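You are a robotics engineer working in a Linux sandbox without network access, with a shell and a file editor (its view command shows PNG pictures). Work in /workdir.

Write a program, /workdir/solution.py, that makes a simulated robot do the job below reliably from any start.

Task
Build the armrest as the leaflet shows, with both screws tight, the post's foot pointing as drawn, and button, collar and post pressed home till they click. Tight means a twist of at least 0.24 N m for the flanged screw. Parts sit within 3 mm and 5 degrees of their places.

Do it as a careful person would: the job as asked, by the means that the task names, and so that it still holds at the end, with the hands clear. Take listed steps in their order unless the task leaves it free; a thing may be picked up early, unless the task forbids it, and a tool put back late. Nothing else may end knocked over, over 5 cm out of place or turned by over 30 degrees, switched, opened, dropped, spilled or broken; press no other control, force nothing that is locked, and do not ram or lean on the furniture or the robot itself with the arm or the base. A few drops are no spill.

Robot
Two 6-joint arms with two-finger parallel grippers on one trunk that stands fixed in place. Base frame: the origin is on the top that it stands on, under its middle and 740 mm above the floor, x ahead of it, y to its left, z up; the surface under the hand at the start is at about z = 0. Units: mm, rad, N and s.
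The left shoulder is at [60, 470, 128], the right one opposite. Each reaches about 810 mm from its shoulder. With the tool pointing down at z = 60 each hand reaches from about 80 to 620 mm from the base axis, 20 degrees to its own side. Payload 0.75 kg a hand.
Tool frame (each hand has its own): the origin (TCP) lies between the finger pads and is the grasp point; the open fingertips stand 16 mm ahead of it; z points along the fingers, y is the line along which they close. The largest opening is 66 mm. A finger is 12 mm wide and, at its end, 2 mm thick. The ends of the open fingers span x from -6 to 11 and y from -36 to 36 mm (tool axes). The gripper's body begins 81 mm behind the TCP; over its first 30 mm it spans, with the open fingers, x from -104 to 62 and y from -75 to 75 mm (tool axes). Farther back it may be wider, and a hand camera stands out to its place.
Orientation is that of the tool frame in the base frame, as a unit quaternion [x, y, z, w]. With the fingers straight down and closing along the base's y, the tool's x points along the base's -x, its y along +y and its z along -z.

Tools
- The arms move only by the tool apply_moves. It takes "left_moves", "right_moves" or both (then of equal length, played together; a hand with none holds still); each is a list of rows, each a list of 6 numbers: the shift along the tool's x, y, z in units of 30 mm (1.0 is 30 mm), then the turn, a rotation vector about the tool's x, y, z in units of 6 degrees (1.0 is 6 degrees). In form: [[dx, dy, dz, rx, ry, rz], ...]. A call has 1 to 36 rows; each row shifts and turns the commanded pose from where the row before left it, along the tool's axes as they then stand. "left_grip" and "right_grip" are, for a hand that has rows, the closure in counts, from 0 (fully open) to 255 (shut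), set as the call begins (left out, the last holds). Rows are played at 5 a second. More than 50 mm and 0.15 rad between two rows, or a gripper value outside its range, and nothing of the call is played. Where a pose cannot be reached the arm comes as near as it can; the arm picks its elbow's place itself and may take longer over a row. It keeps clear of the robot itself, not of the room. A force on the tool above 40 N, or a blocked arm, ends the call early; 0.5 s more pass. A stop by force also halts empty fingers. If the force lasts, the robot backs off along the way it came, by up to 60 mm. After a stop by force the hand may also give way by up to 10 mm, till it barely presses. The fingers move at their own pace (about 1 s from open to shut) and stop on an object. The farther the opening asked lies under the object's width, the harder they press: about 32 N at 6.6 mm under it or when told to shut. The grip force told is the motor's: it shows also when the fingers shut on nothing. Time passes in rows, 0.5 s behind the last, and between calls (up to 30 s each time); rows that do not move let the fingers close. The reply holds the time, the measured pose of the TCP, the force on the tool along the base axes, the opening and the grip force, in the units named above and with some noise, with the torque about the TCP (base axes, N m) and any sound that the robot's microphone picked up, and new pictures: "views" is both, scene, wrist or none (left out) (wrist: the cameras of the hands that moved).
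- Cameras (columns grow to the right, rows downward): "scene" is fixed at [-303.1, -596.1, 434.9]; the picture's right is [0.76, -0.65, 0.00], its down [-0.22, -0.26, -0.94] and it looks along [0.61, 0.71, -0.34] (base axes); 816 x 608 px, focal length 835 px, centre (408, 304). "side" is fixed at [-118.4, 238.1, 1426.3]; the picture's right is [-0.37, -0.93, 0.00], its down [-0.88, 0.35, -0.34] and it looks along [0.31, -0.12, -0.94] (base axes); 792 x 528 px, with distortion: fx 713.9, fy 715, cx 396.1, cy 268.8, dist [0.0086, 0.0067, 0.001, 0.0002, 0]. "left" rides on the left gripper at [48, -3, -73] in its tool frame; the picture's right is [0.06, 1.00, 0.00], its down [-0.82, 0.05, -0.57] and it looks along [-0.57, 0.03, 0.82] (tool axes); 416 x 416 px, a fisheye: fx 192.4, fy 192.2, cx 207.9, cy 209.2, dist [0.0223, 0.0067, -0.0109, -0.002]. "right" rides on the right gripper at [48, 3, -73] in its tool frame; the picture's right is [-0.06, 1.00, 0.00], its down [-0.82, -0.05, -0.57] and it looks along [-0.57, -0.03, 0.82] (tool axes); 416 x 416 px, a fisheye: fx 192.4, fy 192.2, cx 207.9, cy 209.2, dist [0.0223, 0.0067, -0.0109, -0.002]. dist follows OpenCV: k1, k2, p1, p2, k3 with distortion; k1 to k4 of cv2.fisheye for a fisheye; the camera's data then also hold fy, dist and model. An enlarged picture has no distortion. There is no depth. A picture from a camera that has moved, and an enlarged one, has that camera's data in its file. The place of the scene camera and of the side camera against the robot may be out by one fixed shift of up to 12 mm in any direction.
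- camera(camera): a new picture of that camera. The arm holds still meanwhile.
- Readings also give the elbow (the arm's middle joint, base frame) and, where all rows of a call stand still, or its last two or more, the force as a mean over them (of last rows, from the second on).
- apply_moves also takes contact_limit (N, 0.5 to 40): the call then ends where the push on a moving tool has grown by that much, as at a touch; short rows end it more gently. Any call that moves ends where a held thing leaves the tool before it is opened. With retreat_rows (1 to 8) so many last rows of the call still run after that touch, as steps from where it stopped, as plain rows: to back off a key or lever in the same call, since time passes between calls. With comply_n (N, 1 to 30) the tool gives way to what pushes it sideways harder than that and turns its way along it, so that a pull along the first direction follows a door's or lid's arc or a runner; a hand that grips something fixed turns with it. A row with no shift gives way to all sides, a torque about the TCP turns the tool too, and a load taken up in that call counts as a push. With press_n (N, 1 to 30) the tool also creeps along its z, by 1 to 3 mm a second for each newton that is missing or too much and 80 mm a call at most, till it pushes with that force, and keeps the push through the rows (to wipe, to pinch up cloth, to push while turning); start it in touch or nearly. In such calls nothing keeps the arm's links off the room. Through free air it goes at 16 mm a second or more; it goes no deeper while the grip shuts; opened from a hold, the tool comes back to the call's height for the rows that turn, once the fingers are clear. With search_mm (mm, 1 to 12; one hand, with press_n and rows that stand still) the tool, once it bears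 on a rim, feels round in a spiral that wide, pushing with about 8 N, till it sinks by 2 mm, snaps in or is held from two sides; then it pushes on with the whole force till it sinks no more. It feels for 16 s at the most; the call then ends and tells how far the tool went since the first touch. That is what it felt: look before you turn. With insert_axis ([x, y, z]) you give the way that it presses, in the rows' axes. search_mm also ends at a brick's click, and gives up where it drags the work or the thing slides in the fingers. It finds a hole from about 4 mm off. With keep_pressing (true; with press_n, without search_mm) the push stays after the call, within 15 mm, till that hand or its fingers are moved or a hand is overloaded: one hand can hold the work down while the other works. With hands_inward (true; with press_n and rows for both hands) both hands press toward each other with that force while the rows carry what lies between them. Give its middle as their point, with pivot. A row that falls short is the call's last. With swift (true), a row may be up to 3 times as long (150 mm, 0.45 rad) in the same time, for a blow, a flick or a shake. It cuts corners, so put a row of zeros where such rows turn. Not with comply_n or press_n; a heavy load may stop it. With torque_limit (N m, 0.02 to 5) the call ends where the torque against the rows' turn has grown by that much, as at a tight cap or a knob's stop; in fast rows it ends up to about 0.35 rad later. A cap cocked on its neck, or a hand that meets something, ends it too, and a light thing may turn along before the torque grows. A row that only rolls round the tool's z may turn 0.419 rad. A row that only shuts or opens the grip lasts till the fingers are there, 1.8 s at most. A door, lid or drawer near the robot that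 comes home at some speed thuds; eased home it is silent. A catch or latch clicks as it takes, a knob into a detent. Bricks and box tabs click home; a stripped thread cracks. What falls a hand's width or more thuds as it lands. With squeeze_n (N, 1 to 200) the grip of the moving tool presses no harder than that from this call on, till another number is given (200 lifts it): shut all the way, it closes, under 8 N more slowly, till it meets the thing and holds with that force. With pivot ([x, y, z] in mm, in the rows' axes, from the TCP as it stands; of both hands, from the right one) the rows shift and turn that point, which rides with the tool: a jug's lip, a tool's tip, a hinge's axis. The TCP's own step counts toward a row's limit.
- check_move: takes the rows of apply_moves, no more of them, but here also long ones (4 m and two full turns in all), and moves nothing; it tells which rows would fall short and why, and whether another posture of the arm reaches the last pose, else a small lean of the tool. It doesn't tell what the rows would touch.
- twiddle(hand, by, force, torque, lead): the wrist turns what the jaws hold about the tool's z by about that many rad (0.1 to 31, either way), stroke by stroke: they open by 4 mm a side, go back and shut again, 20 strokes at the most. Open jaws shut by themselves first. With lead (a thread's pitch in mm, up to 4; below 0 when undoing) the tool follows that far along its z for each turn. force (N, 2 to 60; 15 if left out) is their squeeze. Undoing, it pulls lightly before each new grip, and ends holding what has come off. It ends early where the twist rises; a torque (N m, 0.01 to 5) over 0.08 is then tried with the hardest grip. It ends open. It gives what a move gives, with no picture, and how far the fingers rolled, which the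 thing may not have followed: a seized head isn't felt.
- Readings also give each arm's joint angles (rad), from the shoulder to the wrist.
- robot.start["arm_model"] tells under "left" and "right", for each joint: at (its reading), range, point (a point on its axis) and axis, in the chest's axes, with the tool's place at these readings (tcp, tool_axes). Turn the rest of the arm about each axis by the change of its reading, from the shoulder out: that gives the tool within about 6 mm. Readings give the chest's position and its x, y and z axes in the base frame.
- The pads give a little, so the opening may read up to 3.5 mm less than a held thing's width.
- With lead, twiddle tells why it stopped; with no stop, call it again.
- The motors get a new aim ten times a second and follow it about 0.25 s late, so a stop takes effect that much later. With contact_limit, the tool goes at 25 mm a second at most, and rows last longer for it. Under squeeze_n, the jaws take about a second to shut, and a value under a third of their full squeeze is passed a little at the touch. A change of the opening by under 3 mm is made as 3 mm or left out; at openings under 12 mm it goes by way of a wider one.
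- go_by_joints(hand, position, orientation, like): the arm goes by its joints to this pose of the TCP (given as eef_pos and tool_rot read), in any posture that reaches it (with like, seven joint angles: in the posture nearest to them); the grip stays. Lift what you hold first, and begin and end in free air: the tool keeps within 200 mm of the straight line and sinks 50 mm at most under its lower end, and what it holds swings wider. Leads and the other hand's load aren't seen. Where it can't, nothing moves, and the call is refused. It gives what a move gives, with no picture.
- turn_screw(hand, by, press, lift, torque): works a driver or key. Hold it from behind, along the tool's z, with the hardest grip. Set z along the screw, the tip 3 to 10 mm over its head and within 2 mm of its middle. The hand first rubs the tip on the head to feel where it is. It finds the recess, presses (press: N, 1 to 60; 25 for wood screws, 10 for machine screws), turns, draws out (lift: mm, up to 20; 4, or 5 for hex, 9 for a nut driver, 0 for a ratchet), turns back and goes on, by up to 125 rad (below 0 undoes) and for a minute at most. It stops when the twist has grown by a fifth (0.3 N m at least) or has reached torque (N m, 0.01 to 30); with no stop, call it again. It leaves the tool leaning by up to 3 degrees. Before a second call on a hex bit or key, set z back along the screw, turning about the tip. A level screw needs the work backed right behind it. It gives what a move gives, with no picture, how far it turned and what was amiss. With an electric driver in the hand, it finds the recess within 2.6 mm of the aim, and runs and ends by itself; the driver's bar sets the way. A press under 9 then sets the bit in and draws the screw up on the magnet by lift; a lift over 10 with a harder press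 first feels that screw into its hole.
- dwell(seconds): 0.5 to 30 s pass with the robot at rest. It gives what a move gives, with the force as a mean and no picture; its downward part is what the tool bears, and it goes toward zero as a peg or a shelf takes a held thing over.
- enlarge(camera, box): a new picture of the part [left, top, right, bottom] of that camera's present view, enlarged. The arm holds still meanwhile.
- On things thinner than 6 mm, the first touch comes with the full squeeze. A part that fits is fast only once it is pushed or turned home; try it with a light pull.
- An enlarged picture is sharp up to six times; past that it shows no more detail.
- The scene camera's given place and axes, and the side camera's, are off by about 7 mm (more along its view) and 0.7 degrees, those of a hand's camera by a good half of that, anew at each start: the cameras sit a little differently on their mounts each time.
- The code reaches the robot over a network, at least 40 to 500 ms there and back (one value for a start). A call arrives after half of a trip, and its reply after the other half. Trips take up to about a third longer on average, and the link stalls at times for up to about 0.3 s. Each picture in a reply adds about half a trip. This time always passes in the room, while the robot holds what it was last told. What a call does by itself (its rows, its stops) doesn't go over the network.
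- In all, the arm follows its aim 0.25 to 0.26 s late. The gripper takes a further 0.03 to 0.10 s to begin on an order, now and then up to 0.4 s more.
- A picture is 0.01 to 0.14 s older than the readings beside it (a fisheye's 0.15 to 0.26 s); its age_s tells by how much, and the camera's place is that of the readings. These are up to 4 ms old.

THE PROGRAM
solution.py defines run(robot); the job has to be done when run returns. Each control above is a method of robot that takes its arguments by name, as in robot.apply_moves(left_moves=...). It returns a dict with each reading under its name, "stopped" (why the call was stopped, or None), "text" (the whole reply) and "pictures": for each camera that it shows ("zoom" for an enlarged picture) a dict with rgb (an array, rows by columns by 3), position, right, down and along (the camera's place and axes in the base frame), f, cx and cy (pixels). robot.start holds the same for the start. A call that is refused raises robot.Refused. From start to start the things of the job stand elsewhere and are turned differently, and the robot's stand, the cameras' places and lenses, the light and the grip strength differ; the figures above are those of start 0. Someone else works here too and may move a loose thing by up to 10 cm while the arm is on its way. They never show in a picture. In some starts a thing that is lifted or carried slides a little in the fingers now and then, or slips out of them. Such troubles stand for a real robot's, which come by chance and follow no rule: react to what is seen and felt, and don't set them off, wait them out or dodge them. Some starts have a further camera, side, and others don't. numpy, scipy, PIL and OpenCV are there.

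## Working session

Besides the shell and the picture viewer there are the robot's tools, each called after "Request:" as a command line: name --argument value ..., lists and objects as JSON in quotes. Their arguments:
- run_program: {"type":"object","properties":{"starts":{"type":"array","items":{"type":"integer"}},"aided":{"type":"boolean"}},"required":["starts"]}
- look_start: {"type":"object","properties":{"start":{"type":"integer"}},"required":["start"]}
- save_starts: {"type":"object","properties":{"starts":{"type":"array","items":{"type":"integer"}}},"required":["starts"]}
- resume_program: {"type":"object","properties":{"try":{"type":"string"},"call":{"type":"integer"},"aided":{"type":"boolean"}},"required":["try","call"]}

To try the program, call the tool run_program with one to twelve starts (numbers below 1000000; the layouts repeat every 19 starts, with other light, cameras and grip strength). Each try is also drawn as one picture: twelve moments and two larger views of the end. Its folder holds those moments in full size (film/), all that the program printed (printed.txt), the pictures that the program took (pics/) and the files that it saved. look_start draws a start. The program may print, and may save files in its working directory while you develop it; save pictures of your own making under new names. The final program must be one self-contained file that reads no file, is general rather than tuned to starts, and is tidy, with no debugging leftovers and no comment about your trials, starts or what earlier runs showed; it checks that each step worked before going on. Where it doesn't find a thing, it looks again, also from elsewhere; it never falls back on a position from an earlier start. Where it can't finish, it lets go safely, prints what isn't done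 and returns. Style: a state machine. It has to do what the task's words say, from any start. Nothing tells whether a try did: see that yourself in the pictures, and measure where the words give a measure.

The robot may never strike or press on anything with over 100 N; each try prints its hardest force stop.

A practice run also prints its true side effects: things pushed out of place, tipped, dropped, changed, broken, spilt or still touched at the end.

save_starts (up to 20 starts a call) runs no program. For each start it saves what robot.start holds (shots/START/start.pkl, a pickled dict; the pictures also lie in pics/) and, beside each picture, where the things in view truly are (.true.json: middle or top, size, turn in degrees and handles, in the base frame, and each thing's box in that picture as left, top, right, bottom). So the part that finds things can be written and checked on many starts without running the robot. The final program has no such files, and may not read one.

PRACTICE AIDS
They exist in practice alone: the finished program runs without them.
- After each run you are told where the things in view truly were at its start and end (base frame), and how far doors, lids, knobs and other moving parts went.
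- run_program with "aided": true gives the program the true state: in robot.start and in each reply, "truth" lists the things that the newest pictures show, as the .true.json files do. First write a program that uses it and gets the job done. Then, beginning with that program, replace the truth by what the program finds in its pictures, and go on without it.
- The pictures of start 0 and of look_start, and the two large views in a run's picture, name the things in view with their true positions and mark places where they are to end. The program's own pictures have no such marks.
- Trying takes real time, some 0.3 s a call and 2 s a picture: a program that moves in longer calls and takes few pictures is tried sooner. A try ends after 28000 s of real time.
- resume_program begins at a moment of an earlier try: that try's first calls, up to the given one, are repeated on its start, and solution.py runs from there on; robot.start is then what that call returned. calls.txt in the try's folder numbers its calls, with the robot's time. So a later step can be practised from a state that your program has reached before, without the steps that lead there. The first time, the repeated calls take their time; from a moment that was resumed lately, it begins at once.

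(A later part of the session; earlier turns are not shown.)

```bash
cd /workdir; cat dev/m_kin.py dev/m_hand.py
```

```text
from m_geom import *


# ---------------------------------------------------------------------------
# Kinematics of one arm: waist, shoulder, elbow, forearm roll, wrist pitch, wrist roll
# ---------------------------------------------------------------------------
def rot_y(a):
    c, s = math.cos(a), math.sin(a)
    return np.array([[c, 0, s], [0, 1, 0], [-s, 0, c]])


def rot_z(a):
    c, s = math.cos(a), math.sin(a)
    return np.array([[c, -s, 0], [s, c, 0], [0, 0, 1]])


def wrapped(a):
    return (a + math.pi) % (2 * math.pi) - math.pi


class Chain:
    """Joint angles are kept right-handed about the links, whichever way the motors count."""
    JOINTS = [0, 1, 3, 4, 5, 6]

    def __init__(self, model, chest):
        points = np.array(model["point"])
        mirror = np.sign(model["axis"][0][2])
        self.signs = vec(mirror, 1, 1, mirror, 1, mirror)
        self.limits = np.sort(np.array(model["range"])[self.JOINTS] * self.signs[:, None], 1)
        self.shoulder = points[1] + chest
        upper = points[3] - points[1]
        self.upper = np.linalg.norm(upper)
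        self.fore = np.linalg.norm(points[5] - points[3])
        self.hand = np.linalg.norm(model["tcp"] - points[5])
        self.crank = math.atan2(math.hypot(upper[0], upper[1]), upper[2]) - model["at"][1]

    def links(self, q):
        """Elbow, wrist, the axes of all joints and the tool's pose."""
        base = rot_z(q[0])
        elbow = self.shoulder + self.upper * (base @ rot_y(q[1] + self.crank))[:, 2]
        fore = base @ rot_y(q[1] + q[2])
        wrist = elbow + self.fore * fore[:, 2]
        rolled = fore @ rot_z(q[3])
        R = rolled @ rot_y(q[4]) @ rot_z(q[5])
        axes = np.array([EZ, base[:, 1], base[:, 1], fore[:, 2], rolled[:, 1], R[:, 2]])
        return elbow, wrist, axes, pose(wrist + self.hand * R[:, 2], R)

    def forward(self, q):
        return self.links(q)[3]

    def jacobian(self, q):
        elbow, wrist, axes, T = self.links(q)
        levers = T[:3, 3] - np.array([self.shoulder, self.shoulder, elbow, wrist, wrist, wrist])
        return np.c_[cross(axes, levers), axes].T

    def solutions(self, T, margin=0.0):
        """The elbow-up joint angles that give this pose."""
        d = T[:3, 3] - self.hand * T[:3, 2] - self.shoulder
        level, far = math.hypot(d[0], d[1]), np.linalg.norm(d)
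        if not 120 < far < self.upper + self.fore - 0.5:
            return []
        line = math.atan2(level, d[2])
        lift = math.acos((self.upper ** 2 + far ** 2 - self.fore ** 2) / (2 * self.upper * far))
        drop = math.acos((self.fore ** 2 + far ** 2 - self.upper ** 2) / (2 * self.fore * far))
        waist, shoulder = math.atan2(d[1], d[0]), line - lift - self.crank
        M = (rot_z(waist) @ rot_y(line + drop)).T @ T[:3, :3]
        pitch = math.acos(np.clip(M[2, 2], -1, 1))
        found = []
        for s in (1, -1):
            q = vec(waist, shoulder, line + drop - shoulder, math.atan2(s * M[1, 2], s * M[0, 2]),
                    s * pitch, math.atan2(s * M[2, 1], -s * M[2, 0]))
            if np.all(q > self.limits[:, 0] + margin) and np.all(q < self.limits[:, 1] - margin):
                found.append(q)
        return found

    def inverse(self, T, near, margin=0.0):
        return min(self.solutions(T, margin), key=lambda q: np.abs(q - near).sum(), default=None)
from m_kin import *
from m_shapes import *


# ---------------------------------------------------------------------------
# One arm: where its tool truly is, and moving it there against the joints' friction
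# ---------------------------------------------------------------------------
class Trouble(Exception):
    """A step did not work."""


class Stopped(Trouble):
    """The robot ended a move early."""


class Calibration:
    """Maps joint readings to the tool's true pose, learnt from sightings of the jig.

    Unknowns: joint offsets, sag of three joints, shift and turn of the base, twist of the tool."""
    PRIOR = np.r_[np.radians([1, 1.5, 1.5, 3, 3, 4]), np.radians([0.4, 0.4, 0.8]), 15, 15, 3, math.radians(1),
                  1.5, 1, 1, np.radians([0.5, 0.5, 1])]
    UNEXPLAINED = np.diag(np.r_[0.5, 0.5, 0.5, np.radians([0.15, 0.15, 0.15])] ** 2)

    def __init__(self, chain):
        self.chain = chain
        self.x = np.zeros(len(self.PRIOR))
        self.cov = np.diag(self.PRIOR ** 2)
        self.sightings = []
        self.rest = (np.zeros(6), np.zeros(6))      # joints and unexplained twist of the last sighting

    def loads(self, q):
        """Rough weight moments on shoulder, elbow and wrist pitch, each up to about 1."""
        fore = math.sin(q[1] + q[2])
        hand = math.cos(q[1] + q[2]) * math.cos(q[3]) * math.sin(q[4]) + fore * math.cos(q[4])
        pitch = math.cos(q[1] + q[2]) * math.sin(q[4]) + fore * math.cos(q[3]) * math.cos(q[4])
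        loads = np.zeros((6, 3))
        loads[1, 0] = 0.55 * math.sin(q[1] + self.chain.crank) + 0.35 * fore + 0.1 * hand
        loads[2, 1] = 0.8 * fore + 0.2 * hand
        loads[4, 2] = pitch
        return loads

    def bend(self, q):
        return self.x[:6] + self.loads(q) @ self.x[6:9]

    def ends(self):
        return pose(self.x[9:12], rot_z(self.x[12])), pose(self.x[13:16], rot(self.x[16:19]))

    def modelled(self, q):
        base, tool = self.ends()
        return base @ self.chain.forward(q + self.bend(q)) @ tool

    def leftover(self, q):
        return self.rest[1] * math.exp(-np.linalg.norm(q - self.rest[0]) / 0.6)

    def forward(self, q):
        return nudged(self.modelled(q), self.leftover(q))

    def inverse(self, T, near, margin=0.02):
        base, tool = self.ends()
        q = near
        for _ in range(3):
            bent = self.chain.inverse(inv(base) @ nudged(T, -self.leftover(q)) @ inv(tool), near + self.bend(near), -0.12)
            if bent is None:
                return None
            q = bent - self.bend(q)
        limits = self.chain.limits
        return q if np.all((q > limits[:, 0] + margin) & (q < limits[:, 1] - margin)) else None

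    def slopes(self, q):
        T, J = self.modelled(q), self.chain.jacobian(q + self.bend(q))
        tool = np.kron(np.eye(2), T[:3, :3])
        return np.c_[J, J @ self.loads(q), np.eye(6)[:, :3], np.r_[cross(EZ, T[:3, 3]), EZ], tool]

    def doubt(self, q):
        """Covariance of the tool's pose."""
        A = self.slopes(q)
        return A @ self.cov @ A.T + 2 * self.UNEXPLAINED

    def learn(self, q, T, cov):
        """Takes in that the tool was seen at T with these readings."""
        self.sightings = [s for s in self.sightings if np.abs(s[0] - q).max() > 0.04][-50:] + [(q.copy(), T, cov)]
        for _ in range(3):
            H = np.diag(self.PRIOR ** -2.0)
            g = -H @ self.x
            for joints, seen, noise in self.sightings:
                A, r = self.slopes(joints), gap(seen, self.modelled(joints))
                W = np.linalg.inv(noise + self.UNEXPLAINED)
                W = W / max(1, math.sqrt(r @ W @ r) / 4) if len(self.sightings) > 3 else W
                H, g = H + A.T @ W @ A, g + A.T @ W @ r
            self.x = self.x + np.linalg.solve(H, g)
        self.cov = np.linalg.inv(H)
        self.rest = (q.copy(), self.UNEXPLAINED @ np.linalg.solve(self.UNEXPLAINED + cov, gap(T, self.modelled(q))))


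class Hand:
    FRICTION = vec(1.5, 15, 6, 3, 5, 3.5) * 1e-3      # how far an aim leads a sliding joint
    JERK = vec(1.3, 2.5, 3, 3.5, 3.5, 3) * 1e-3       # how unevenly a joint breaks loose
    STIFFNESS = vec(100, 340, 380, 65, 90, 15) * 1e3  # N mm per rad
    OPEN = 66.0

    def __init__(self, cell, side):
        self.cell, self.side = cell, side
        start = cell.robot.start
        self.chain = Chain(start["arm_model"][side], vec(*start["chest position"]).round())
        self.calibration = Calibration(self.chain)
        self.read(start)
        self.aim = self.q.copy()            # the commanded joint angles
        self.adrift = True                  # whether the robot's own aim may differ from them
        self.lead = np.zeros(6)             # aim less reading, friction aside
        self.mount = inv(self.chain.forward(self.q)) @ View(start["pictures"][side]).told
        self.told_mount = self.mount.copy()
        self.views = []                     # pictures taken since the last move
        self.held = None                    # the thing in the fingers
        self.hold = None                    # its pose in the tool's frame
        self.source = None                  # the stance in which it was taken

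    # -- readings ----------------------------------------------------------
    def read(self, reply):
        self.readings = list(reply[self.side + "_joint angles"])
        q = np.array(self.readings)[Chain.JOINTS] * self.chain.signs
        told = pose(reply[self.side + "_eef_pos"], Rotation.from_quat(reply[self.side + "_tool_rot"]).as_matrix())
        J, weights = self.chain.jacobian(q), vec(0.15, 0.15, 0.15, 1e-3, 1e-3, 1e-3) ** -2
        H = (J.T * weights) @ J + np.eye(6) / 6e-4 ** 2
        self.q = q + np.linalg.solve(H, (J.T * weights) @ gap(told, self.chain.forward(q)))
        self.opening = reply[self.side + "_gripper_width"]
        self.squeeze = reply[self.side + "_gripper_force"]
        self.force = vec(*reply.get(self.side + "_mean force", reply[self.side + "_force"]))
        self.torque = vec(*reply[self.side + "_wrist_torque"])

    @property
    def T(self):
        return self.calibration.forward(self.q)

    @property
    def touching(self):
        return self.force[2] > 7

    def joints_for(self, T, near=None, margin=0.02):
        return self.calibration.inverse(T, self.q if near is None else near, margin)

    def balls(self, opening):
        """Balls that fill the gripper and its load, in the tool's frame."""
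        balls = hand_balls(int(round(opening)))
        if self.held:
            points = apply(self.hold, self.held.kind.points)
            balls = np.r_[balls, np.c_[points, np.ones(len(points))]]
        return balls

    # -- moving ------------------------------------------------------------
    def closure(self, opening):
        return int(np.clip(round(255 * (1 - opening / self.OPEN)), 0, 255))

    def send(self, aims, opening=None, free=True, **options):
        """Commands these joint angles, a row each. `free` says that the tool touches nothing."""
        if opening is not None:
            options[self.side + "_grip"] = self.closure(opening)
        before, reply = self.q, None
        self.views = []
        for first in range(0, len(aims), 36):
            rows, T = [], self.chain.forward(self.aim)
            for aim in aims[first:first + 36]:
                step, T = inv(T) @ self.chain.forward(aim), self.chain.forward(aim)
                rows.append(np.r_[step[:3, 3] / 30, np.degrees(rotvec(step[:3, :3])) / 6].round(7).tolist())
            reply = self.cell.call("apply_moves", **{self.side + "_moves": rows}, **options)
            self.aim = aim.copy()
            if reply["stopped"]:
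                self.aim, self.adrift = self.q.copy(), True
                raise Stopped(f"the {self.side} hand was stopped: {reply['stopped']}")
        if free and not self.touching:
            last = aims[-1] - aims[max(0, len(aims) - 4)] if len(aims) > 3 else self.q - before
            sliding = (np.abs(self.q - before) > 3e-3) & (np.abs(last) > 1e-3)
            play = self.aim - self.q - self.lead
            expected = np.where(sliding, np.sign(last) * self.FRICTION, np.clip(play, -self.FRICTION, self.FRICTION))
            self.lead = self.lead + (0.75 if len(aims) > 5 else 0.5) * (play - expected)
        return reply

    def take_aim(self):
        """Rows are relative, so after a stop the robot is told once where to stand."""
        if self.adrift:
            aim, T = self.q.copy(), self.chain.forward(self.q)
            self.cell.call("go_by_joints", hand=self.side, position=T[:3, 3].tolist(), like=self.readings,
                           orientation=Rotation.from_matrix(T[:3, :3]).as_quat().tolist())
            self.aim, self.adrift, self.views = aim, False, []

    def glide(self, path, pace=40.0, **options):
        """Runs through joint angles at `pace` mm a row at the most, easing in and out."""
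        points = [self.q] + list(path)
        steps = [np.zeros(6)] + [b - a for a, b in zip(points, points[1:])]
        poses = [self.chain.forward(q) for q in points]
        lengths = [0.0]
        for a, b, step in zip(poses, poses[1:], steps[1:]):
            far, turn = apart(a, b)
            lengths.append(lengths[-1] + max(far / pace, turn / min(7.5, 0.4 * pace), np.abs(step).max() / 0.2, 1e-6))
        count = max(1, math.ceil(lengths[-1] + min(2.0, lengths[-1])))
        speeds = np.minimum(1, 0.36 * np.minimum(np.arange(count) + 1.5, count - np.arange(count)))
        marks = np.cumsum(speeds) / speeds.sum() * lengths[-1]
        aims, slack, last = [], np.clip(self.aim - self.q - self.lead, -self.FRICTION, self.FRICTION), self.q
        for q in np.array([np.interp(marks, lengths, column) for column in np.array(points).T]).T:
            slack = np.clip(slack + 5 * (q - last), -self.FRICTION, self.FRICTION)
            aims.append(q + self.lead + slack)
            last = q
        return self.send(self.bridged(aims), **options)

    def bridged(self, aims):
        """The aims with rows put in where a step would be too long."""
        out, last = [], self.aim
        for aim in aims:
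            far, turn = apart(self.chain.forward(last), self.chain.forward(aim))
            count = math.ceil(max(far / 47, turn / 8.2, 1e-6))
            out += [last + (aim - last) * (k + 1) / count for k in range(count)]
            last = aim
        return out

    def line(self, T, start=None):
        """Joint angles along the straight way to a pose, or None."""
        q = self.q if start is None else start
        origin = self.calibration.forward(q)
        d = gap(T, origin)
        count = math.ceil(max(np.linalg.norm(d[:3]) / 15, np.linalg.norm(d[3:]) / 0.1, 1e-6))
        path = []
        for k in range(count):
            following = self.joints_for(nudged(origin, d * (k + 1) / count), q)
            if following is None or np.abs(following - q).max() > 0.6:
                return None
            q = following
            path.append(q)
        return path

    def move(self, T, pace=12.0, **options):
        path = self.line(T)
        if path is None:
            raise Trouble(f"the {self.side} hand cannot move there in a line")
        return self.glide(path, pace, **options)

    def pause(self, rows=1, **options):
        return self.send([self.aim] * rows, free=False, **options)

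    def step_joints(self, change, rows=1, **options):
        """A small change of some joints, with their friction taken up first."""
        goal = self.q + change + self.lead + np.sign(change) * self.FRICTION
        goal = np.where(change > 0, np.maximum(goal, self.aim + change / 2), np.minimum(goal, self.aim + change / 2))
        goal = np.where(change == 0, self.aim, goal)
        return self.send([goal - change * k / rows for k in reversed(range(rows))], **options)

    def sunk(self, depth, point, q=None):
        """The joints after the shoulder alone has lowered a point of the tool by this much."""
        q = (self.q if q is None else q).copy()
        height = apply(self.calibration.forward(q), point)[2] - depth
        for _ in range(2):
            where = apply(self.calibration.forward(q), point)
            q[1] += (where[2] - height) / ((where - self.chain.shoulder) @ rot_z(q[0])[:, 0])
        return q

    def over(self, T, point, height):
        """The pose from which the shoulder alone lowers the tool onto T."""
        q = self.joints_for(T)
        if q is None:
            raise Trouble(f"the {self.side} hand cannot reach that far")
        return self.calibration.forward(self.sunk(-height, point, q))

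    def settle(self, T, point, across, degrees, height=0.0, within=1.5, tries=8):
        """Edges about till a point of the tool, `height` over its goal, would sink onto the goal."""
        allowed = np.r_[across, across, within, np.radians(np.ones(3) * degrees)]
        for attempt in range(tries + 1):
            above = apply(self.T, point)[2] - apply(T, point)[2]
            landing = self.calibration.forward(self.sunk(above, point))
            error = gap(T @ pose(point), landing @ pose(point))
            error[2] = max(height - above, 2.5) if self.touching else height - above
            error /= allowed
            worst = max(math.hypot(*error[:2]), *np.abs(error[2:]))
            if worst < 1 or attempt == tries:
                return worst
            J = self.slopes(self.q, point)
            J[[0, 1, 3, 4, 5]] -= np.outer(J[[0, 1, 3, 4, 5], 1], J[2] / J[2, 1])
            J /= allowed[:, None]
            best = (np.inf, None)
            for chosen in (np.flatnonzero([n >> j & 1 for j in range(6)]) for n in range(1, 64)):
                A = J[:, chosen]
                change = np.linalg.solve(A.T @ A + np.eye(len(chosen)) * 100, A.T @ error)
                cost = ((error - A @ change) ** 2).sum() + 0.35 * ((A * self.JERK[chosen]) ** 2).sum()
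                if cost < best[0]:
                    best = (cost, chosen, change)
            change = np.zeros(6)
            change[best[1]] = best[2]
            self.step_joints(change, rows=2 if np.abs(change).max() > 0.012 else 1)

    def lower(self, height, point, force=6.0, tries=6):
        """Sinks a point of the tool to a height, or till the push is `force`; tells how much is left."""
        for _ in range(tries):
            left = apply(self.T, point)[2] - height
            if left < 0.5 or self.force[2] > force:
                break
            change = self.sunk(max(left, 1.5), point) - self.q
            self.step_joints(change, rows=math.ceil(left / 4), free=False)
        return apply(self.T, point)[2] - height

    def slopes(self, q, point):
        """The Jacobian of a point of the tool."""
        J = self.chain.jacobian(q + self.calibration.bend(q))
        J[:3] += cross(J[3:].T, self.calibration.forward(q)[:3, :3] @ point).T
        return J

    def bearing(self, q, point, force):
        """What to add to the aim for a point of the tool to push down with this force."""
        return -force * self.slopes(q, point)[2] / self.STIFFNESS + (0, self.FRICTION[1], 0, 0, 0, 0)

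    def push(self, point, force):
        """One step toward the reading of a point of the tool that pushes straight down with this force."""
        felt = self.slopes(self.q, np.zeros(3)).T @ np.r_[self.force, 1e3 * self.torque]
        goal = self.aim + 0.55 * (felt - force * self.slopes(self.q, point)[2]) / self.STIFFNESS
        return self.send([goal], free=False)

    def rub(self, point, radius):
        """Circles a point of the tool that bears on something, so that it can slip into a mouth."""
        used = vec(1, 0, 0.6, 1, 1, 0)
        inverse = used[:, None] * np.linalg.pinv(self.slopes(self.q, point)[:3] * used, rcond=0.05)
        changes = [inverse @ (radius * math.cos(a), radius * math.sin(a), 0) for a in np.arange(10) * math.pi / 4]
        aims = [self.aim + change + np.clip(3 * change, -self.FRICTION, self.FRICTION) for change in changes]
        self.send(aims + [self.aim], free=False)

    def relax(self):
        self.send(self.bridged([self.q + self.lead]), free=False)

    # -- seeing ------------------------------------------------------------
    def picture(self, point=None, radius=None):
        """A picture of the hand's camera: all that it sees, or a ball round a point."""
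        if point is None:
            view = View(self.cell.call("camera", camera=self.side)["pictures"][self.side])
        else:
            wide = self.cell.lens[self.side]
            wide.T = self.T @ self.mount
            far = np.linalg.norm(point - wide.T[:3, 3])
            half = np.clip(wide.f * math.atan2(radius, far), wide.width / 12, wide.width / 3.4)
            middle = np.clip(wide.project(point) + 0.5, half, wide.width - half)
            box = np.r_[middle - half, middle + half].tolist()
            view = View(self.cell.call("enlarge", camera=self.side, box=box)["pictures"]["zoom"])
        self.mask_fingers(view)
        self.views.append(view)
        self.refresh()
        return view

    def refresh(self):
        for view in self.views:
            view.T = self.T @ self.mount

    def mask_fingers(self, view, grow=0.8):
        view.T = self.mount.copy()
        view.unmasked = view.valid.copy()
        mask = np.zeros_like(view.valid)
        corners = np.r_[FINGER_OUTLINE, FINGER_OUTLINE[:1]]
        outline = np.concatenate([np.linspace(a, b, 8) for a, b in zip(corners, corners[1:])])
        for s in (1, -1):
            pixels = view.project(TIP + (outline + (0, self.opening / 2, 0)) * (1, s, 1))
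            cv2.fillPoly(mask, [np.clip(pixels, -2e4, 2e4).round().astype(np.int32)], 1)
        size = 2 * math.ceil(grow * view.f / 90) + 3
        rays = view.rays(np.stack(np.meshgrid(np.arange(view.width), np.arange(view.height)), -1))
        view.valid[(cv2.dilate(mask, np.ones((size, size), np.uint8)) > 0) | (rays[..., 2] < -0.15 * rays[..., 0])] = 0

    def calibrate_mount(self):
        """Finds where the camera sits from how it sees the open fingertips."""
        view = self.picture(apply(self.T, (3, 0, 10)), 52)
        masked, view.valid, view.T = view.valid, view.unmasked, self.told_mount
        fingers, best = finger_shape(self.opening), Fit(np.eye(4))
        for depth in np.arange(-15, 16, 2.5):
            start = search_shape(view, fingers, pose(depth * self.told_mount[:3, 2]), 45, blur=2.5)[1]
            fit = fit_shape([view], fingers, pose(start[:3, 3]), spread(6, 0.3), reach=(10, 6, 3, 2), centre=np.eye(4), swell=0.01)
            best = max(best, fit, key=lambda f: f.share - 0.2 * f.rms)
        view.valid, view._edge_maps = masked, {}
        if best.share > 0.92:
            self.mount = inv(best.T) @ self.told_mount
        self.views.remove(view)
        return best
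```

```bash
cd /workdir; cat dev/m_shapes.py dev/m_parts.py dev/m_cell.py
```

```text
from m_vision import *


# ---------------------------------------------------------------------------
# What things look like. A part's frame has z = 0 at its underside as the leaflet draws it.
# The jig's frame lies on the bench under the pad's middle, its y along the pad.
# ---------------------------------------------------------------------------
STUD, STUD_TOP, PAD_TOP = 85.0, 50.0, 38.0
RACK, RACK_TOP, RACK_PITCH = (-125.0, -30.0), 18.0, 45.0
HOLDER, HOLDER_TOP = (70.0, -210.0), 50.0
BOARDS = ((0, 0, 65, 145), (*RACK, 20, 75), (*HOLDER, 30, 40))
BOSS, BOSS_TOP, FLANGE_TOP, TOWER_TOP = 53.0, 24.0, 8.0, 100.0


def add_board(shape, x, y, a, b):
    """A wooden board, screwed down at its corners."""
    shape.solid(x, y, 0, 11.8, a, b)
    shape.rectangle(x, y, 11.6, a - 0.1, b - 0.1, trim=2)
    shape.rectangle(x, y, 0.2, a, b, up=-1, trim=2, weight=0.3)
    for s in (1, -1):
        for t in (1, -1):
            shape.ring(x + s * (a - 8), y + t * (b - 8), 12.1, 3.35, weight=0.6)


def studs_shape():
    """The pad's two threaded studs. The pad lies a little loose in its cradle."""
    shape = Shape(0.8)
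    for y in (STUD, -STUD):
        shape.drum(0, y, PAD_TOP, STUD_TOP - 1.5, 6.35)
        shape.ring(0, y, STUD_TOP - 1.5, 6.35, lean=1)
        shape.ring(0, y, PAD_TOP, 6.35, up=-1, weight=0.5)
        shape.ring(0, y, STUD_TOP - 0.9, 3.0, out=-1, weight=2)
    return shape


def jig_shape():
    shape = Shape(3.0)
    for board in BOARDS:
        add_board(shape, *board)
    for s in (1, -1):
        for t in (1, -1):
            shape.block(s * 50.3, t * 70, 12, 27.8, 6.6, 14.7, trim=2, weight=0.7)
        shape.block(0, s * 128.1, 12, 27.8, 24.8, 6.9, trim=2, weight=0.7)
    shape.solid(0, 0, 12, PAD_TOP, 42.5, 120)
    shape.block(*RACK, 12, RACK_TOP, 12, 62, trim=2, weight=0.7)
    for k, radius in ((1, 3.15), (0, 3.15), (-1, 6.05)):
        shape.ring(RACK[0], RACK[1] + k * RACK_PITCH, RACK_TOP, radius, out=-1)
    shape.block(*HOLDER, 12, HOLDER_TOP, 19.9, 29.9, trim=3, inset=0.8, weight=0.7)
    shape.solid(-10, 205, 0, 21.5, 90, 16)
    return shape


def jig_spots_shape():
    """What is not wood on the jig: the pad, its studs and the screws in the boards."""
    shape = Shape()
    shape.solid(0, 0, 12, PAD_TOP, 42.5, 120)
    for side in (1, -1):
        shape.drum(0, side * STUD, PAD_TOP, STUD_TOP, 6, weight=0)
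    for x, y, a, b in BOARDS:
        for s, t in ((1, 1), (1, -1), (-1, 1), (-1, -1)):
            shape.drum(x + s * (a - 8), y + t * (b - 8), 11, 13, 3.3, weight=0)
    shape.solid(*HOLDER, 12, HOLDER_TOP, 11, 21)
    return shape


def strap_shape(step, thickness, a, b):
    """A flat bar with a hole for each stud."""
    shape = Shape(step)
    shape.block(0, 0, 0, thickness, a, b, trim=1)
    shape.boxes = []
    shape.solid(0, 0, 0, thickness, STUD - 8, b)
    for s in (1, -1):
        shape.ring(s * STUD, 0, thickness, 7.05, out=-1, weight=2)
        shape.solid(s * (STUD + 8 + a) / 2, 0, 0, thickness, (a - STUD - 8) / 2, b)
        shape.solid(0, s * (8 + b) / 2, 0, thickness, a, (b - 8) / 2)
    return shape


def sleeve_shape():
    shape = strap_shape(1.5, FLANGE_TOP, 100, 21)
    shape.block(0, 0, FLANGE_TOP, TOWER_TOP, 25.6, 15.6, trim=2, inset=0.65, foot=False)
    shape.rectangle(0, 0, TOWER_TOP - 1.2, 20.6, 10.6, out=-1, weight=0.5)
    shape.drum(BOSS, 0, FLANGE_TOP, BOSS_TOP, 9.3)
    shape.ring(BOSS, 0, BOSS_TOP - 0.3, 9.2)
    shape.ring(BOSS, 0, BOSS_TOP - 1, 6.35, out=-1)
    return shape


def screw_shape():
    shape = Shape(0.8)
    shape.drum(0, 0, 0, 12, 2.85, weight=0.5)
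    shape.ring(0, 0, 0.3, 2.7, up=-1, weight=0.5)
    shape.drum(0, 0, 12, 13, 10, weight=0)
    shape.ring(0, 0, 12.5, 10, lean=0.2)
    shape.ring(0, 0, 12.3, 10, up=-1, weight=0.3)
    shape.drum(0, 0, 13, 16, 5.4, weight=0.3)
    shape.ring(0, 0, 13, 5.4, up=-1, weight=0.3)
    shape.ring(0, 0, 16, 5.4, lean=1, weight=0.3)
    return shape


def spring_shape():
    shape = Shape(0.8)
    shape.drum(0, 0, 0, 26, 5.4)
    shape.ring(0, 0, 25.5, 5.4)
    shape.ring(0, 0, 0.5, 5.4, up=-1)
    return shape


def button_shape():
    shape = Shape(1.0)
    shape.drum(0, 0, 0, 20.5, 13.5)
    shape.ring(0, 0, 0, 13.5, up=-1)
    shape.ring(0, 0, 20.5, 13.5, lean=1)
    shape.ring(0, 0, 22, 12, weight=0.5)
    shape.ring(0, 0, 0, 10, up=-1, out=-1)
    return shape


def collar_shape():
    shape = Shape(1.2)
    shape.block(0, 0, 0, 17, 29.2, 19.2, trim=3, inset=0.85)
    shape.rectangle(0, 0, 17, 22.6, 12.6, out=-1, weight=0.5)
    shape.rectangle(0, 0, 15, 20.5, 10.4, out=-1, weight=0.5)
    shape.rectangle(0, 0, 0, 26, 16, up=-1, out=-1)
    shape.boxes = []
    for s in (1, -1):
        shape.solid(s * 26.2, 0, 0, 17, 3, 19.2)
        shape.solid(0, s * 16.2, 0, 17, 29.2, 3)
    shape.solid(0, 0, 0, 14.5, 29.2, 19.2)
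    return shape


def post_shape():
    shape = Shape(2.0)
    shape.block(0, 0, 2, 150, 20, 10, trim=2, foot=True)
    shape.block(0, 36.5, 150, 155, 24, 48.5, trim=1)
    return shape


def driver_shape():
    """The screwdriver stands on its tip."""
    shape = Shape(1.5)
    shape.lathe([(0, 0.4), (3, 2.45), (14, 2.45)], weight=2)
    shape.lathe([(14, 2.45), (99, 2.45)], weight=0.4)
    shape.lathe([(99, 5), (102, 11.1), (105, 12.9), (109, 13.5), (118, 12.3), (124, 12.6), (139, 15.3), (149, 16.2),
                 (169, 16.7), (191, 17), (196, 16.2), (200, 11.8), (203, 4)])
    for z, radius in ((14, 2.45), (123.6, 12.6), (184.2, 16.9)):
        shape.ring(0, 0, z, radius, up=0)
    return shape


def leaflet_shape():
    """The stand's sheet leans back toward +x from its front edge, which runs along y."""
    shape = Shape(6.0)
    shape.line((0, -210, 0.5), (0, 210, 0.5), -EX, EZ, weight=2)
    for s in (1, -1):
        shape.line((0, s * 210, 1), (140, s * 210, 265), -EX, s * EY)
    for k in range(8):
        shape.solid((17.5 * k + 195) / 2, 0, 0, 33.2 * (k + 1), (195 - 17.5 * k) / 2, 210)
    return shape


def stand_shape():
    """The robot's own foot and the feet of its arms, in the base frame."""
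    shape = Shape()
    shape.drum(0, 0, 0, 130, 60, weight=0)
    shape.drum(-30, 0, 0, 900, 60, weight=0)
    for side in (1, -1):
        shape.drum(60, side * 470, 0, 22, 112, weight=0)
    return shape


def wall_shape():
    """The walls of the corner that the bench stands in, in the jig's frame."""
    shape = Shape()
    shape.solid(0, 712, 0, 2000, 2000, 100)
    shape.solid(490, 0, 0, 2000, 100, 2000)
    return shape


TIP = vec(3.4, 0, 16)       # the middle of the fingertips' ends in the tool's frame


def finger_shape(opening):
    """The edges of both fingertips as their own camera sees them, in the tool's frame."""
    shape = Shape(1.5)
    for s in (1, -1):
        corners = TIP + (FINGER_OUTLINE + (0, opening / 2, 0)) * (1, s, 1)
        shape.line(corners[1], corners[1] + (7, s * 16.43, -36), -EZ, EX, trim=1.5)
        shape.line(corners[-1], corners[-2], -EZ, EX, trim=1.5)
        shape.line(corners[0], corners[-1], -EZ, EX, trim=1, weight=2)
    return shape


FINGER_OUTLINE = np.array([(5.14, 0, 0), (5.14, 1.54, 0), (16, 26, -55), (22, 26, -57), (25, 30, -64), (24, 31, -72),
                           (16, 34, -78), (16, 34, -92), (-22, 7, -92), (-37, 7, -70), (-21.7, 4.7, -46), (-5.14, 0, 0)])


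@functools.cache
def hand_balls(opening):
    """Balls (x, y, z, radius) that fill the fingers and the gripper, in the tool's frame."""
    balls = []
    for height in (0.5, 4, 8, 13, 19, 26, 35, 46, 58, 72, 86):
        back = min(height, 62)
        inner, outer = 0.1 * back, 1.54 + 0.45 * back
        near, far, radius = 5.14 + 0.2 * back + 8 * (height > 50), -5.14 - 0.4 * back, 0.5 + 0.08 * back
        for x in (near - radius, (near + far) / 2, far + radius):
            for y in (inner + radius, outer - radius):
                balls += [(TIP[0] + x, s * (opening / 2 + y), TIP[2] - height, radius) for s in (1, -1)]
    balls += [(x, y, -85, 12) for x in (-14, 0, 14) for y in (-63, -42, -21, 0, 21, 42, 63)]
    balls += [(x, y, -98, 17) for x in (-24, 24) for y in (-58, -29, 0, 29, 58)]
    balls += [(53, 0, -80, 15), (-55, 0, -130, 22), (-85, 0, -128, 30), (0, 0, -135, 32), (0, 0, -170, 32), (0, 0, -200, 34)]
    return np.array(balls)
from m_shapes import *


# ---------------------------------------------------------------------------
# The parts: how each can be held, and how it can rest on the bench
# ---------------------------------------------------------------------------
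class Grasp:
    """The tool's pose in a part's frame, with the width that the fingers close on."""

    def __init__(self, point, axes, width, bite, cost):
        self.point, self.width, self.cost = vec(*point), width, cost
        self.tool = pose(self.point - axes @ (TIP - bite * EZ), axes)

    def least_cost(self, place):
        """What speaks against this grasp of a part in this place: chiefly how far the tool leans."""
        return self.cost + (math.degrees(math.acos(np.clip(-place[2, :3] @ self.tool[:3, 2], -1, 1))) / 25) ** 2


def pinches(point, width, bite, tilts, across=(EY, -EY), toward=-EZ, cost=0.0):
    """Grasps whose fingertips pass a point by `bite`, coming along `toward` or tilted from it."""
    return [Grasp(point, frame(about(y, tilt) @ toward, y), width, bite, cost) for y in across for tilt in tilts]


class Kind:
    """What is known of a sort of thing.

    `marks` are points inside it, by the colour that it has there. `rests` are the ways in which it lies still,
    the usual one first, and `topples` those from which it falls into one of them. A large thing is looked
    for at the heights `levels`, and may lean by about `lean` degrees."""

    def __init__(self, name, shape, marks=None, grasps=(), rests=(), turns=1, reversible=False, topples=(), levels=(), lean=1.5):
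        self.name, self.shape, self.marks, self.grasps, self.round = name, shape, marks, grasps, turns > 2
        self.levels, self.lean = levels, lean
        rims = [(x + r * c, y + r * s, z) for x, y, z0, z1, r0, r1, _ in shape.limbs for z, r in ((z0, r0), (z1, r1))
                for c, s in ((1, 0), (0, 1), (-1, 0), (0, -1))]
        points = np.r_[shape.rows[:, :3], np.reshape(rims, (-1, 3)), np.zeros((int(not len(shape.rows)), 3))]
        self.points = points[::len(points) // 120 + 1]
        self.middle = (points.min(0) + points.max(0)) / 2
        self.radius = np.linalg.norm(points - self.middle, axis=1).max()
        self.twins = [pose(R=about(EZ, 360 * k / turns)) for k in range(turns)]
        if reversible:
            self.twins += [pose(2 * self.middle[2] * EZ, about(EX, 180)) @ twin for twin in self.twins]
        self.rests, self.topples = ([pose(vec(*-(R @ self.middle)[:2], -(points @ R[2]).min()), R) for R in turned]
                                    for turned in (rests, topples))

    def alike(self, T):
        """All poses that look the same as this one."""
        return [T @ twin for twin in self.twins]

    def nearest(self, T, wanted):
        """The pose that looks the same as T and is turned least from the wanted one."""
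        best = max(self.alike(T), key=lambda option: np.sum(option[:3, :3] * wanted[:3, :3]))
        if self.round:
            best[:3, :3] = turn_onto(wanted[:3, 2], best[:3, 2]) @ wanted[:3, :3]
        return best


class Thing:
    def __init__(self, kind, T=None, fixed=False):
        self.kind, self.T = kind, T
        self.fixed = fixed          # whether it is furniture, or part of the armrest by now
        self.last = None            # where it was before it got lost

    @property
    def middle(self):
        return apply(self.T, self.kind.middle)

    def balls(self):
        return np.c_[apply(self.T, self.kind.points), np.zeros(len(self.kind.points))]

    def lose(self):
        if self.T is not None:
            self.last, self.T = self.middle, None


def tipped(*degrees, axis=EX):
    return [about(axis, d) for d in degrees]


def lattice(xs, ys, zs):
    return np.stack(np.meshgrid(xs, ys, zs, indexing="ij"), -1).reshape(-1, 3).astype(float)


def hoop(radius, zs, count=6):
    return np.array([about(EZ, 360 * k / count) @ (radius, 0, z) for k in range(count) for z in zs])


STEEP = (0, 10, -10, 20, -20, 30, -30, 40, -40, 48, -48, 60, -60)
ALL_ROUND = STEEP + (75, -75, 90, -90, 105, -105, 120, -120, 135, -135, 150, -150, 180)

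PLATE = Kind(
    "plate", strap_shape(2.0, 4, 102, 24), {"pale": lattice((-98, -69, -41, -14, 14, 41, 69, 98), (-18, 18), 2)},
    pinches((0, 0, 2), 48, 3, STEEP[:7], (EY,)) + pinches((0, 0, 2), 48, 0.6, (0,), (EY,), cost=4),
    tipped(0), 2, reversible=True, levels=(22, 0, 12, PAD_TOP, STUD_TOP))
SLEEVE = Kind(
    "sleeve", sleeve_shape(),
    {"dark": np.r_[lattice((-94, -70, -40, 40, 70, 94), (-15, 15), 5), lattice((-19, 19), (-9, 9), (50, 92))]},
    pinches((0, 0, 70), 31.2, 4, STEEP) + pinches((0, 0, 70), 51.2, 4, STEEP[5:], (EX, -EX), cost=3),
    tipped(0, 96, -96), levels=(0, 12, 22, 42, STUD_TOP))
SCREW = Kind(
    "screw", screw_shape(), {"grey": np.r_[hoop(8, [12.5]), lattice(0, 0, (2, 7, 15))]},
    pinches((0, 0, 12.6), 20, 3.6, STEEP, (EY,)) + pinches((0, 0, 5), 5.7, 2.5, (132, -132), (EY,)),
    tipped(0, 58, 180), 24, topples=tipped(85))
SPRING = Kind(
    "spring", spring_shape(), {"grey": hoop(3.8, (2, 9, 17, 24), 4)},
    pinches((0, 0, 18), 11, 2.5, ALL_ROUND[:17], (EY,)), tipped(0, 90), 24, reversible=True)
BUTTON = Kind(
    "button", button_shape(), {"orange": hoop(11, (3, 19))},
    pinches((0, 0, 12), 27, 4, ALL_ROUND, (EY,)), tipped(0, 180, 90), 24)
COLLAR = Kind(
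    "collar", collar_shape(), {"grey": np.r_[lattice((-26, 26), (-15, 0, 15), (3, 15)), lattice((-9, 9), (-16, 16), (3, 15))]},
    pinches((0, 0, 9), 38.4, 4, ALL_ROUND, (EY,)) + pinches((0, 0, 9), 58.4, 4, ALL_ROUND, (EX,), cost=2),
    tipped(0, 180, 90) + tipped(90, axis=EY), 2, lean=3)
POST = Kind(
    "post", post_shape(), {"black": np.r_[lattice((-10, 10), 0, np.linspace(10, 144, 7)), lattice((-12, 12), (25, 50, 76), 152.5)]},
    [grasp for s in (1, -1) for height, tilts, cost in ((122, (-17, -8, -28), 0), (111, (-17, -28), 1.5), (95, (0, 17, -17), 1), (70, (0, 17, -17), 3))
     for grasp in pinches((0, 0, height), 20, 8, tilts, (s * EY,), -s * EX, cost)],
    tipped(88.5, -88.5, axis=EY) + tipped(95, 180), levels=(0, 14, 40), lean=6)
DRIVER = Kind(
    "screwdriver", driver_shape(),
    {"yellow": lattice(0, (-7, 7), (108, 116, 190, 196)), "black": lattice(0, (-9, 9), (135, 155, 175)), "grey": lattice(0, 0, (30, 60, 85))},
    pinches((0, 0, 170), 33.4, 9, (-20,), (EY,), toward=-EX), tipped(-88.5, axis=EY), 24, levels=(0, 14, 40))
LEAFLET = Kind(
    "leaflet", leaflet_shape(),
    {"white": np.r_[lattice(2, np.linspace(-203, 203, 9), 5), lattice(20, (-203, 203), 40)],
     "bench": np.r_[lattice(-9, np.linspace(-203, 203, 9), 0), lattice((0, 15), (-222, 222), 0)]}, rests=tipped(0))
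PAD = Kind("pad", studs_shape())
STAND = Kind("stand", stand_shape())
from m_plan import *


# ---------------------------------------------------------------------------
# The bench: the jig, the things on it and both hands
# ---------------------------------------------------------------------------
class Cell:
    def __init__(self, robot):
        self.robot = robot
        self.lens = {side: View(robot.start["pictures"][side]) for side in ("left", "right")}
        self.hands = [Hand(self, side) for side in ("left", "right")]
        self.jig_shape, self.jig_spots, self.wall_shape = jig_shape(), jig_spots_shape(), wall_shape()
        self.jig = None
        self.pad, self.leaflet = Thing(PAD, fixed=True), Thing(LEAFLET, fixed=True)
        self.plate, self.driver, self.sleeve, self.post = Thing(PLATE), Thing(DRIVER), Thing(SLEEVE), Thing(POST)
        self.screws = [Thing(SCREW), Thing(SCREW)]
        self.spring, self.button, self.collar = Thing(SPRING), Thing(BUTTON), Thing(COLLAR)
        self.things = [Thing(STAND, np.eye(4), fixed=True), self.pad, self.leaflet, self.plate, self.driver, self.sleeve,
                       self.post, *self.screws, self.spring, self.button, self.collar]
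        self.heard = []

    def call(self, control, **arguments):
        try:
            reply = getattr(self.robot, control)(**arguments)
        except self.robot.Refused as refusal:
            raise Trouble(f"{control} was refused: {refusal}") from refusal
        if "left_eef_pos" in reply:
            for hand in self.hands:
                hand.read(reply)
        if "heard" in reply:
            self.heard.append(str(reply["heard"]))
        return reply

    def other(self, hand):
        return self.hands[1 - self.hands.index(hand)]

    def where(self, thing):
        for hand in self.hands:
            if hand.held is thing:
                return hand.T @ hand.hold
        return thing.T

    def screens(self, skip=None):
        """What may hide an edge."""
        found = [(t.kind.shape, self.where(t), 1.0) for t in self.things if t is not skip and t.T is not None]
        return found if skip is self.jig_shape else found + [(self.jig_shape, self.jig, -0.6)]

    def sight_jig(self, hand):
        """Corrects the hand's calibration by the jig as its present pictures show it."""
        T, others = hand.T, self.screens(self.jig_shape)
        lever = carried(self.jig[:3, 3] - T[:3, 3])
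        doubt = lever @ hand.calibration.doubt(hand.q) @ lever.T
        prior = np.linalg.inv(4 * doubt)
        sure = math.degrees(math.sqrt(np.trace(doubt[3:, 3:]))) < 0.9
        views = sorted(hand.views, key=lambda v: v.f)
        start = self.jig
        if not sure:
            start = search_shape(views[0], self.jig_shape, start, 36, others, turns=range(-8, 9, 2))[1]
            fits = []
            for tip in ((0, 0), (2.5, 0), (-2.5, 0), (0, 2.5), (0, -2.5)):
                tipped = nudged(start, np.r_[0, 0, 0, np.radians(tip), 0])
                fits.append(fit_shape(views[:1], self.jig_shape, tipped, prior, others, (5, 4, 3, 2), self.jig))
            start = max(fits, key=lambda f: f.share - 0.3 * f.rms).T
        else:
            start = fit_shape(views[:1], self.jig_shape, start, prior, others, (3, 2), self.jig).T
        fit = fit_shape(views, self.jig_shape, start, prior, others, (4, 2.5, 2), self.jig)
        if fit.share < 0.55 or fit.count < 80:
            return fit
        information = np.linalg.inv(fit.cov) - prior + spread(100, 30)
        error = np.linalg.solve(information, np.linalg.inv(fit.cov) @ gap(fit.T, self.jig))
        error = np.where(np.abs(error) < 2 * np.abs(gap(fit.T, self.jig)) + 1e-3, error, gap(fit.T, self.jig))
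        back = np.linalg.inv(lever)
        hand.calibration.learn(hand.q, self.jig @ inv(nudged(self.jig, error)) @ T, 2 * back @ np.linalg.inv(information) @ back.T)
        hand.refresh()
        return fit
```

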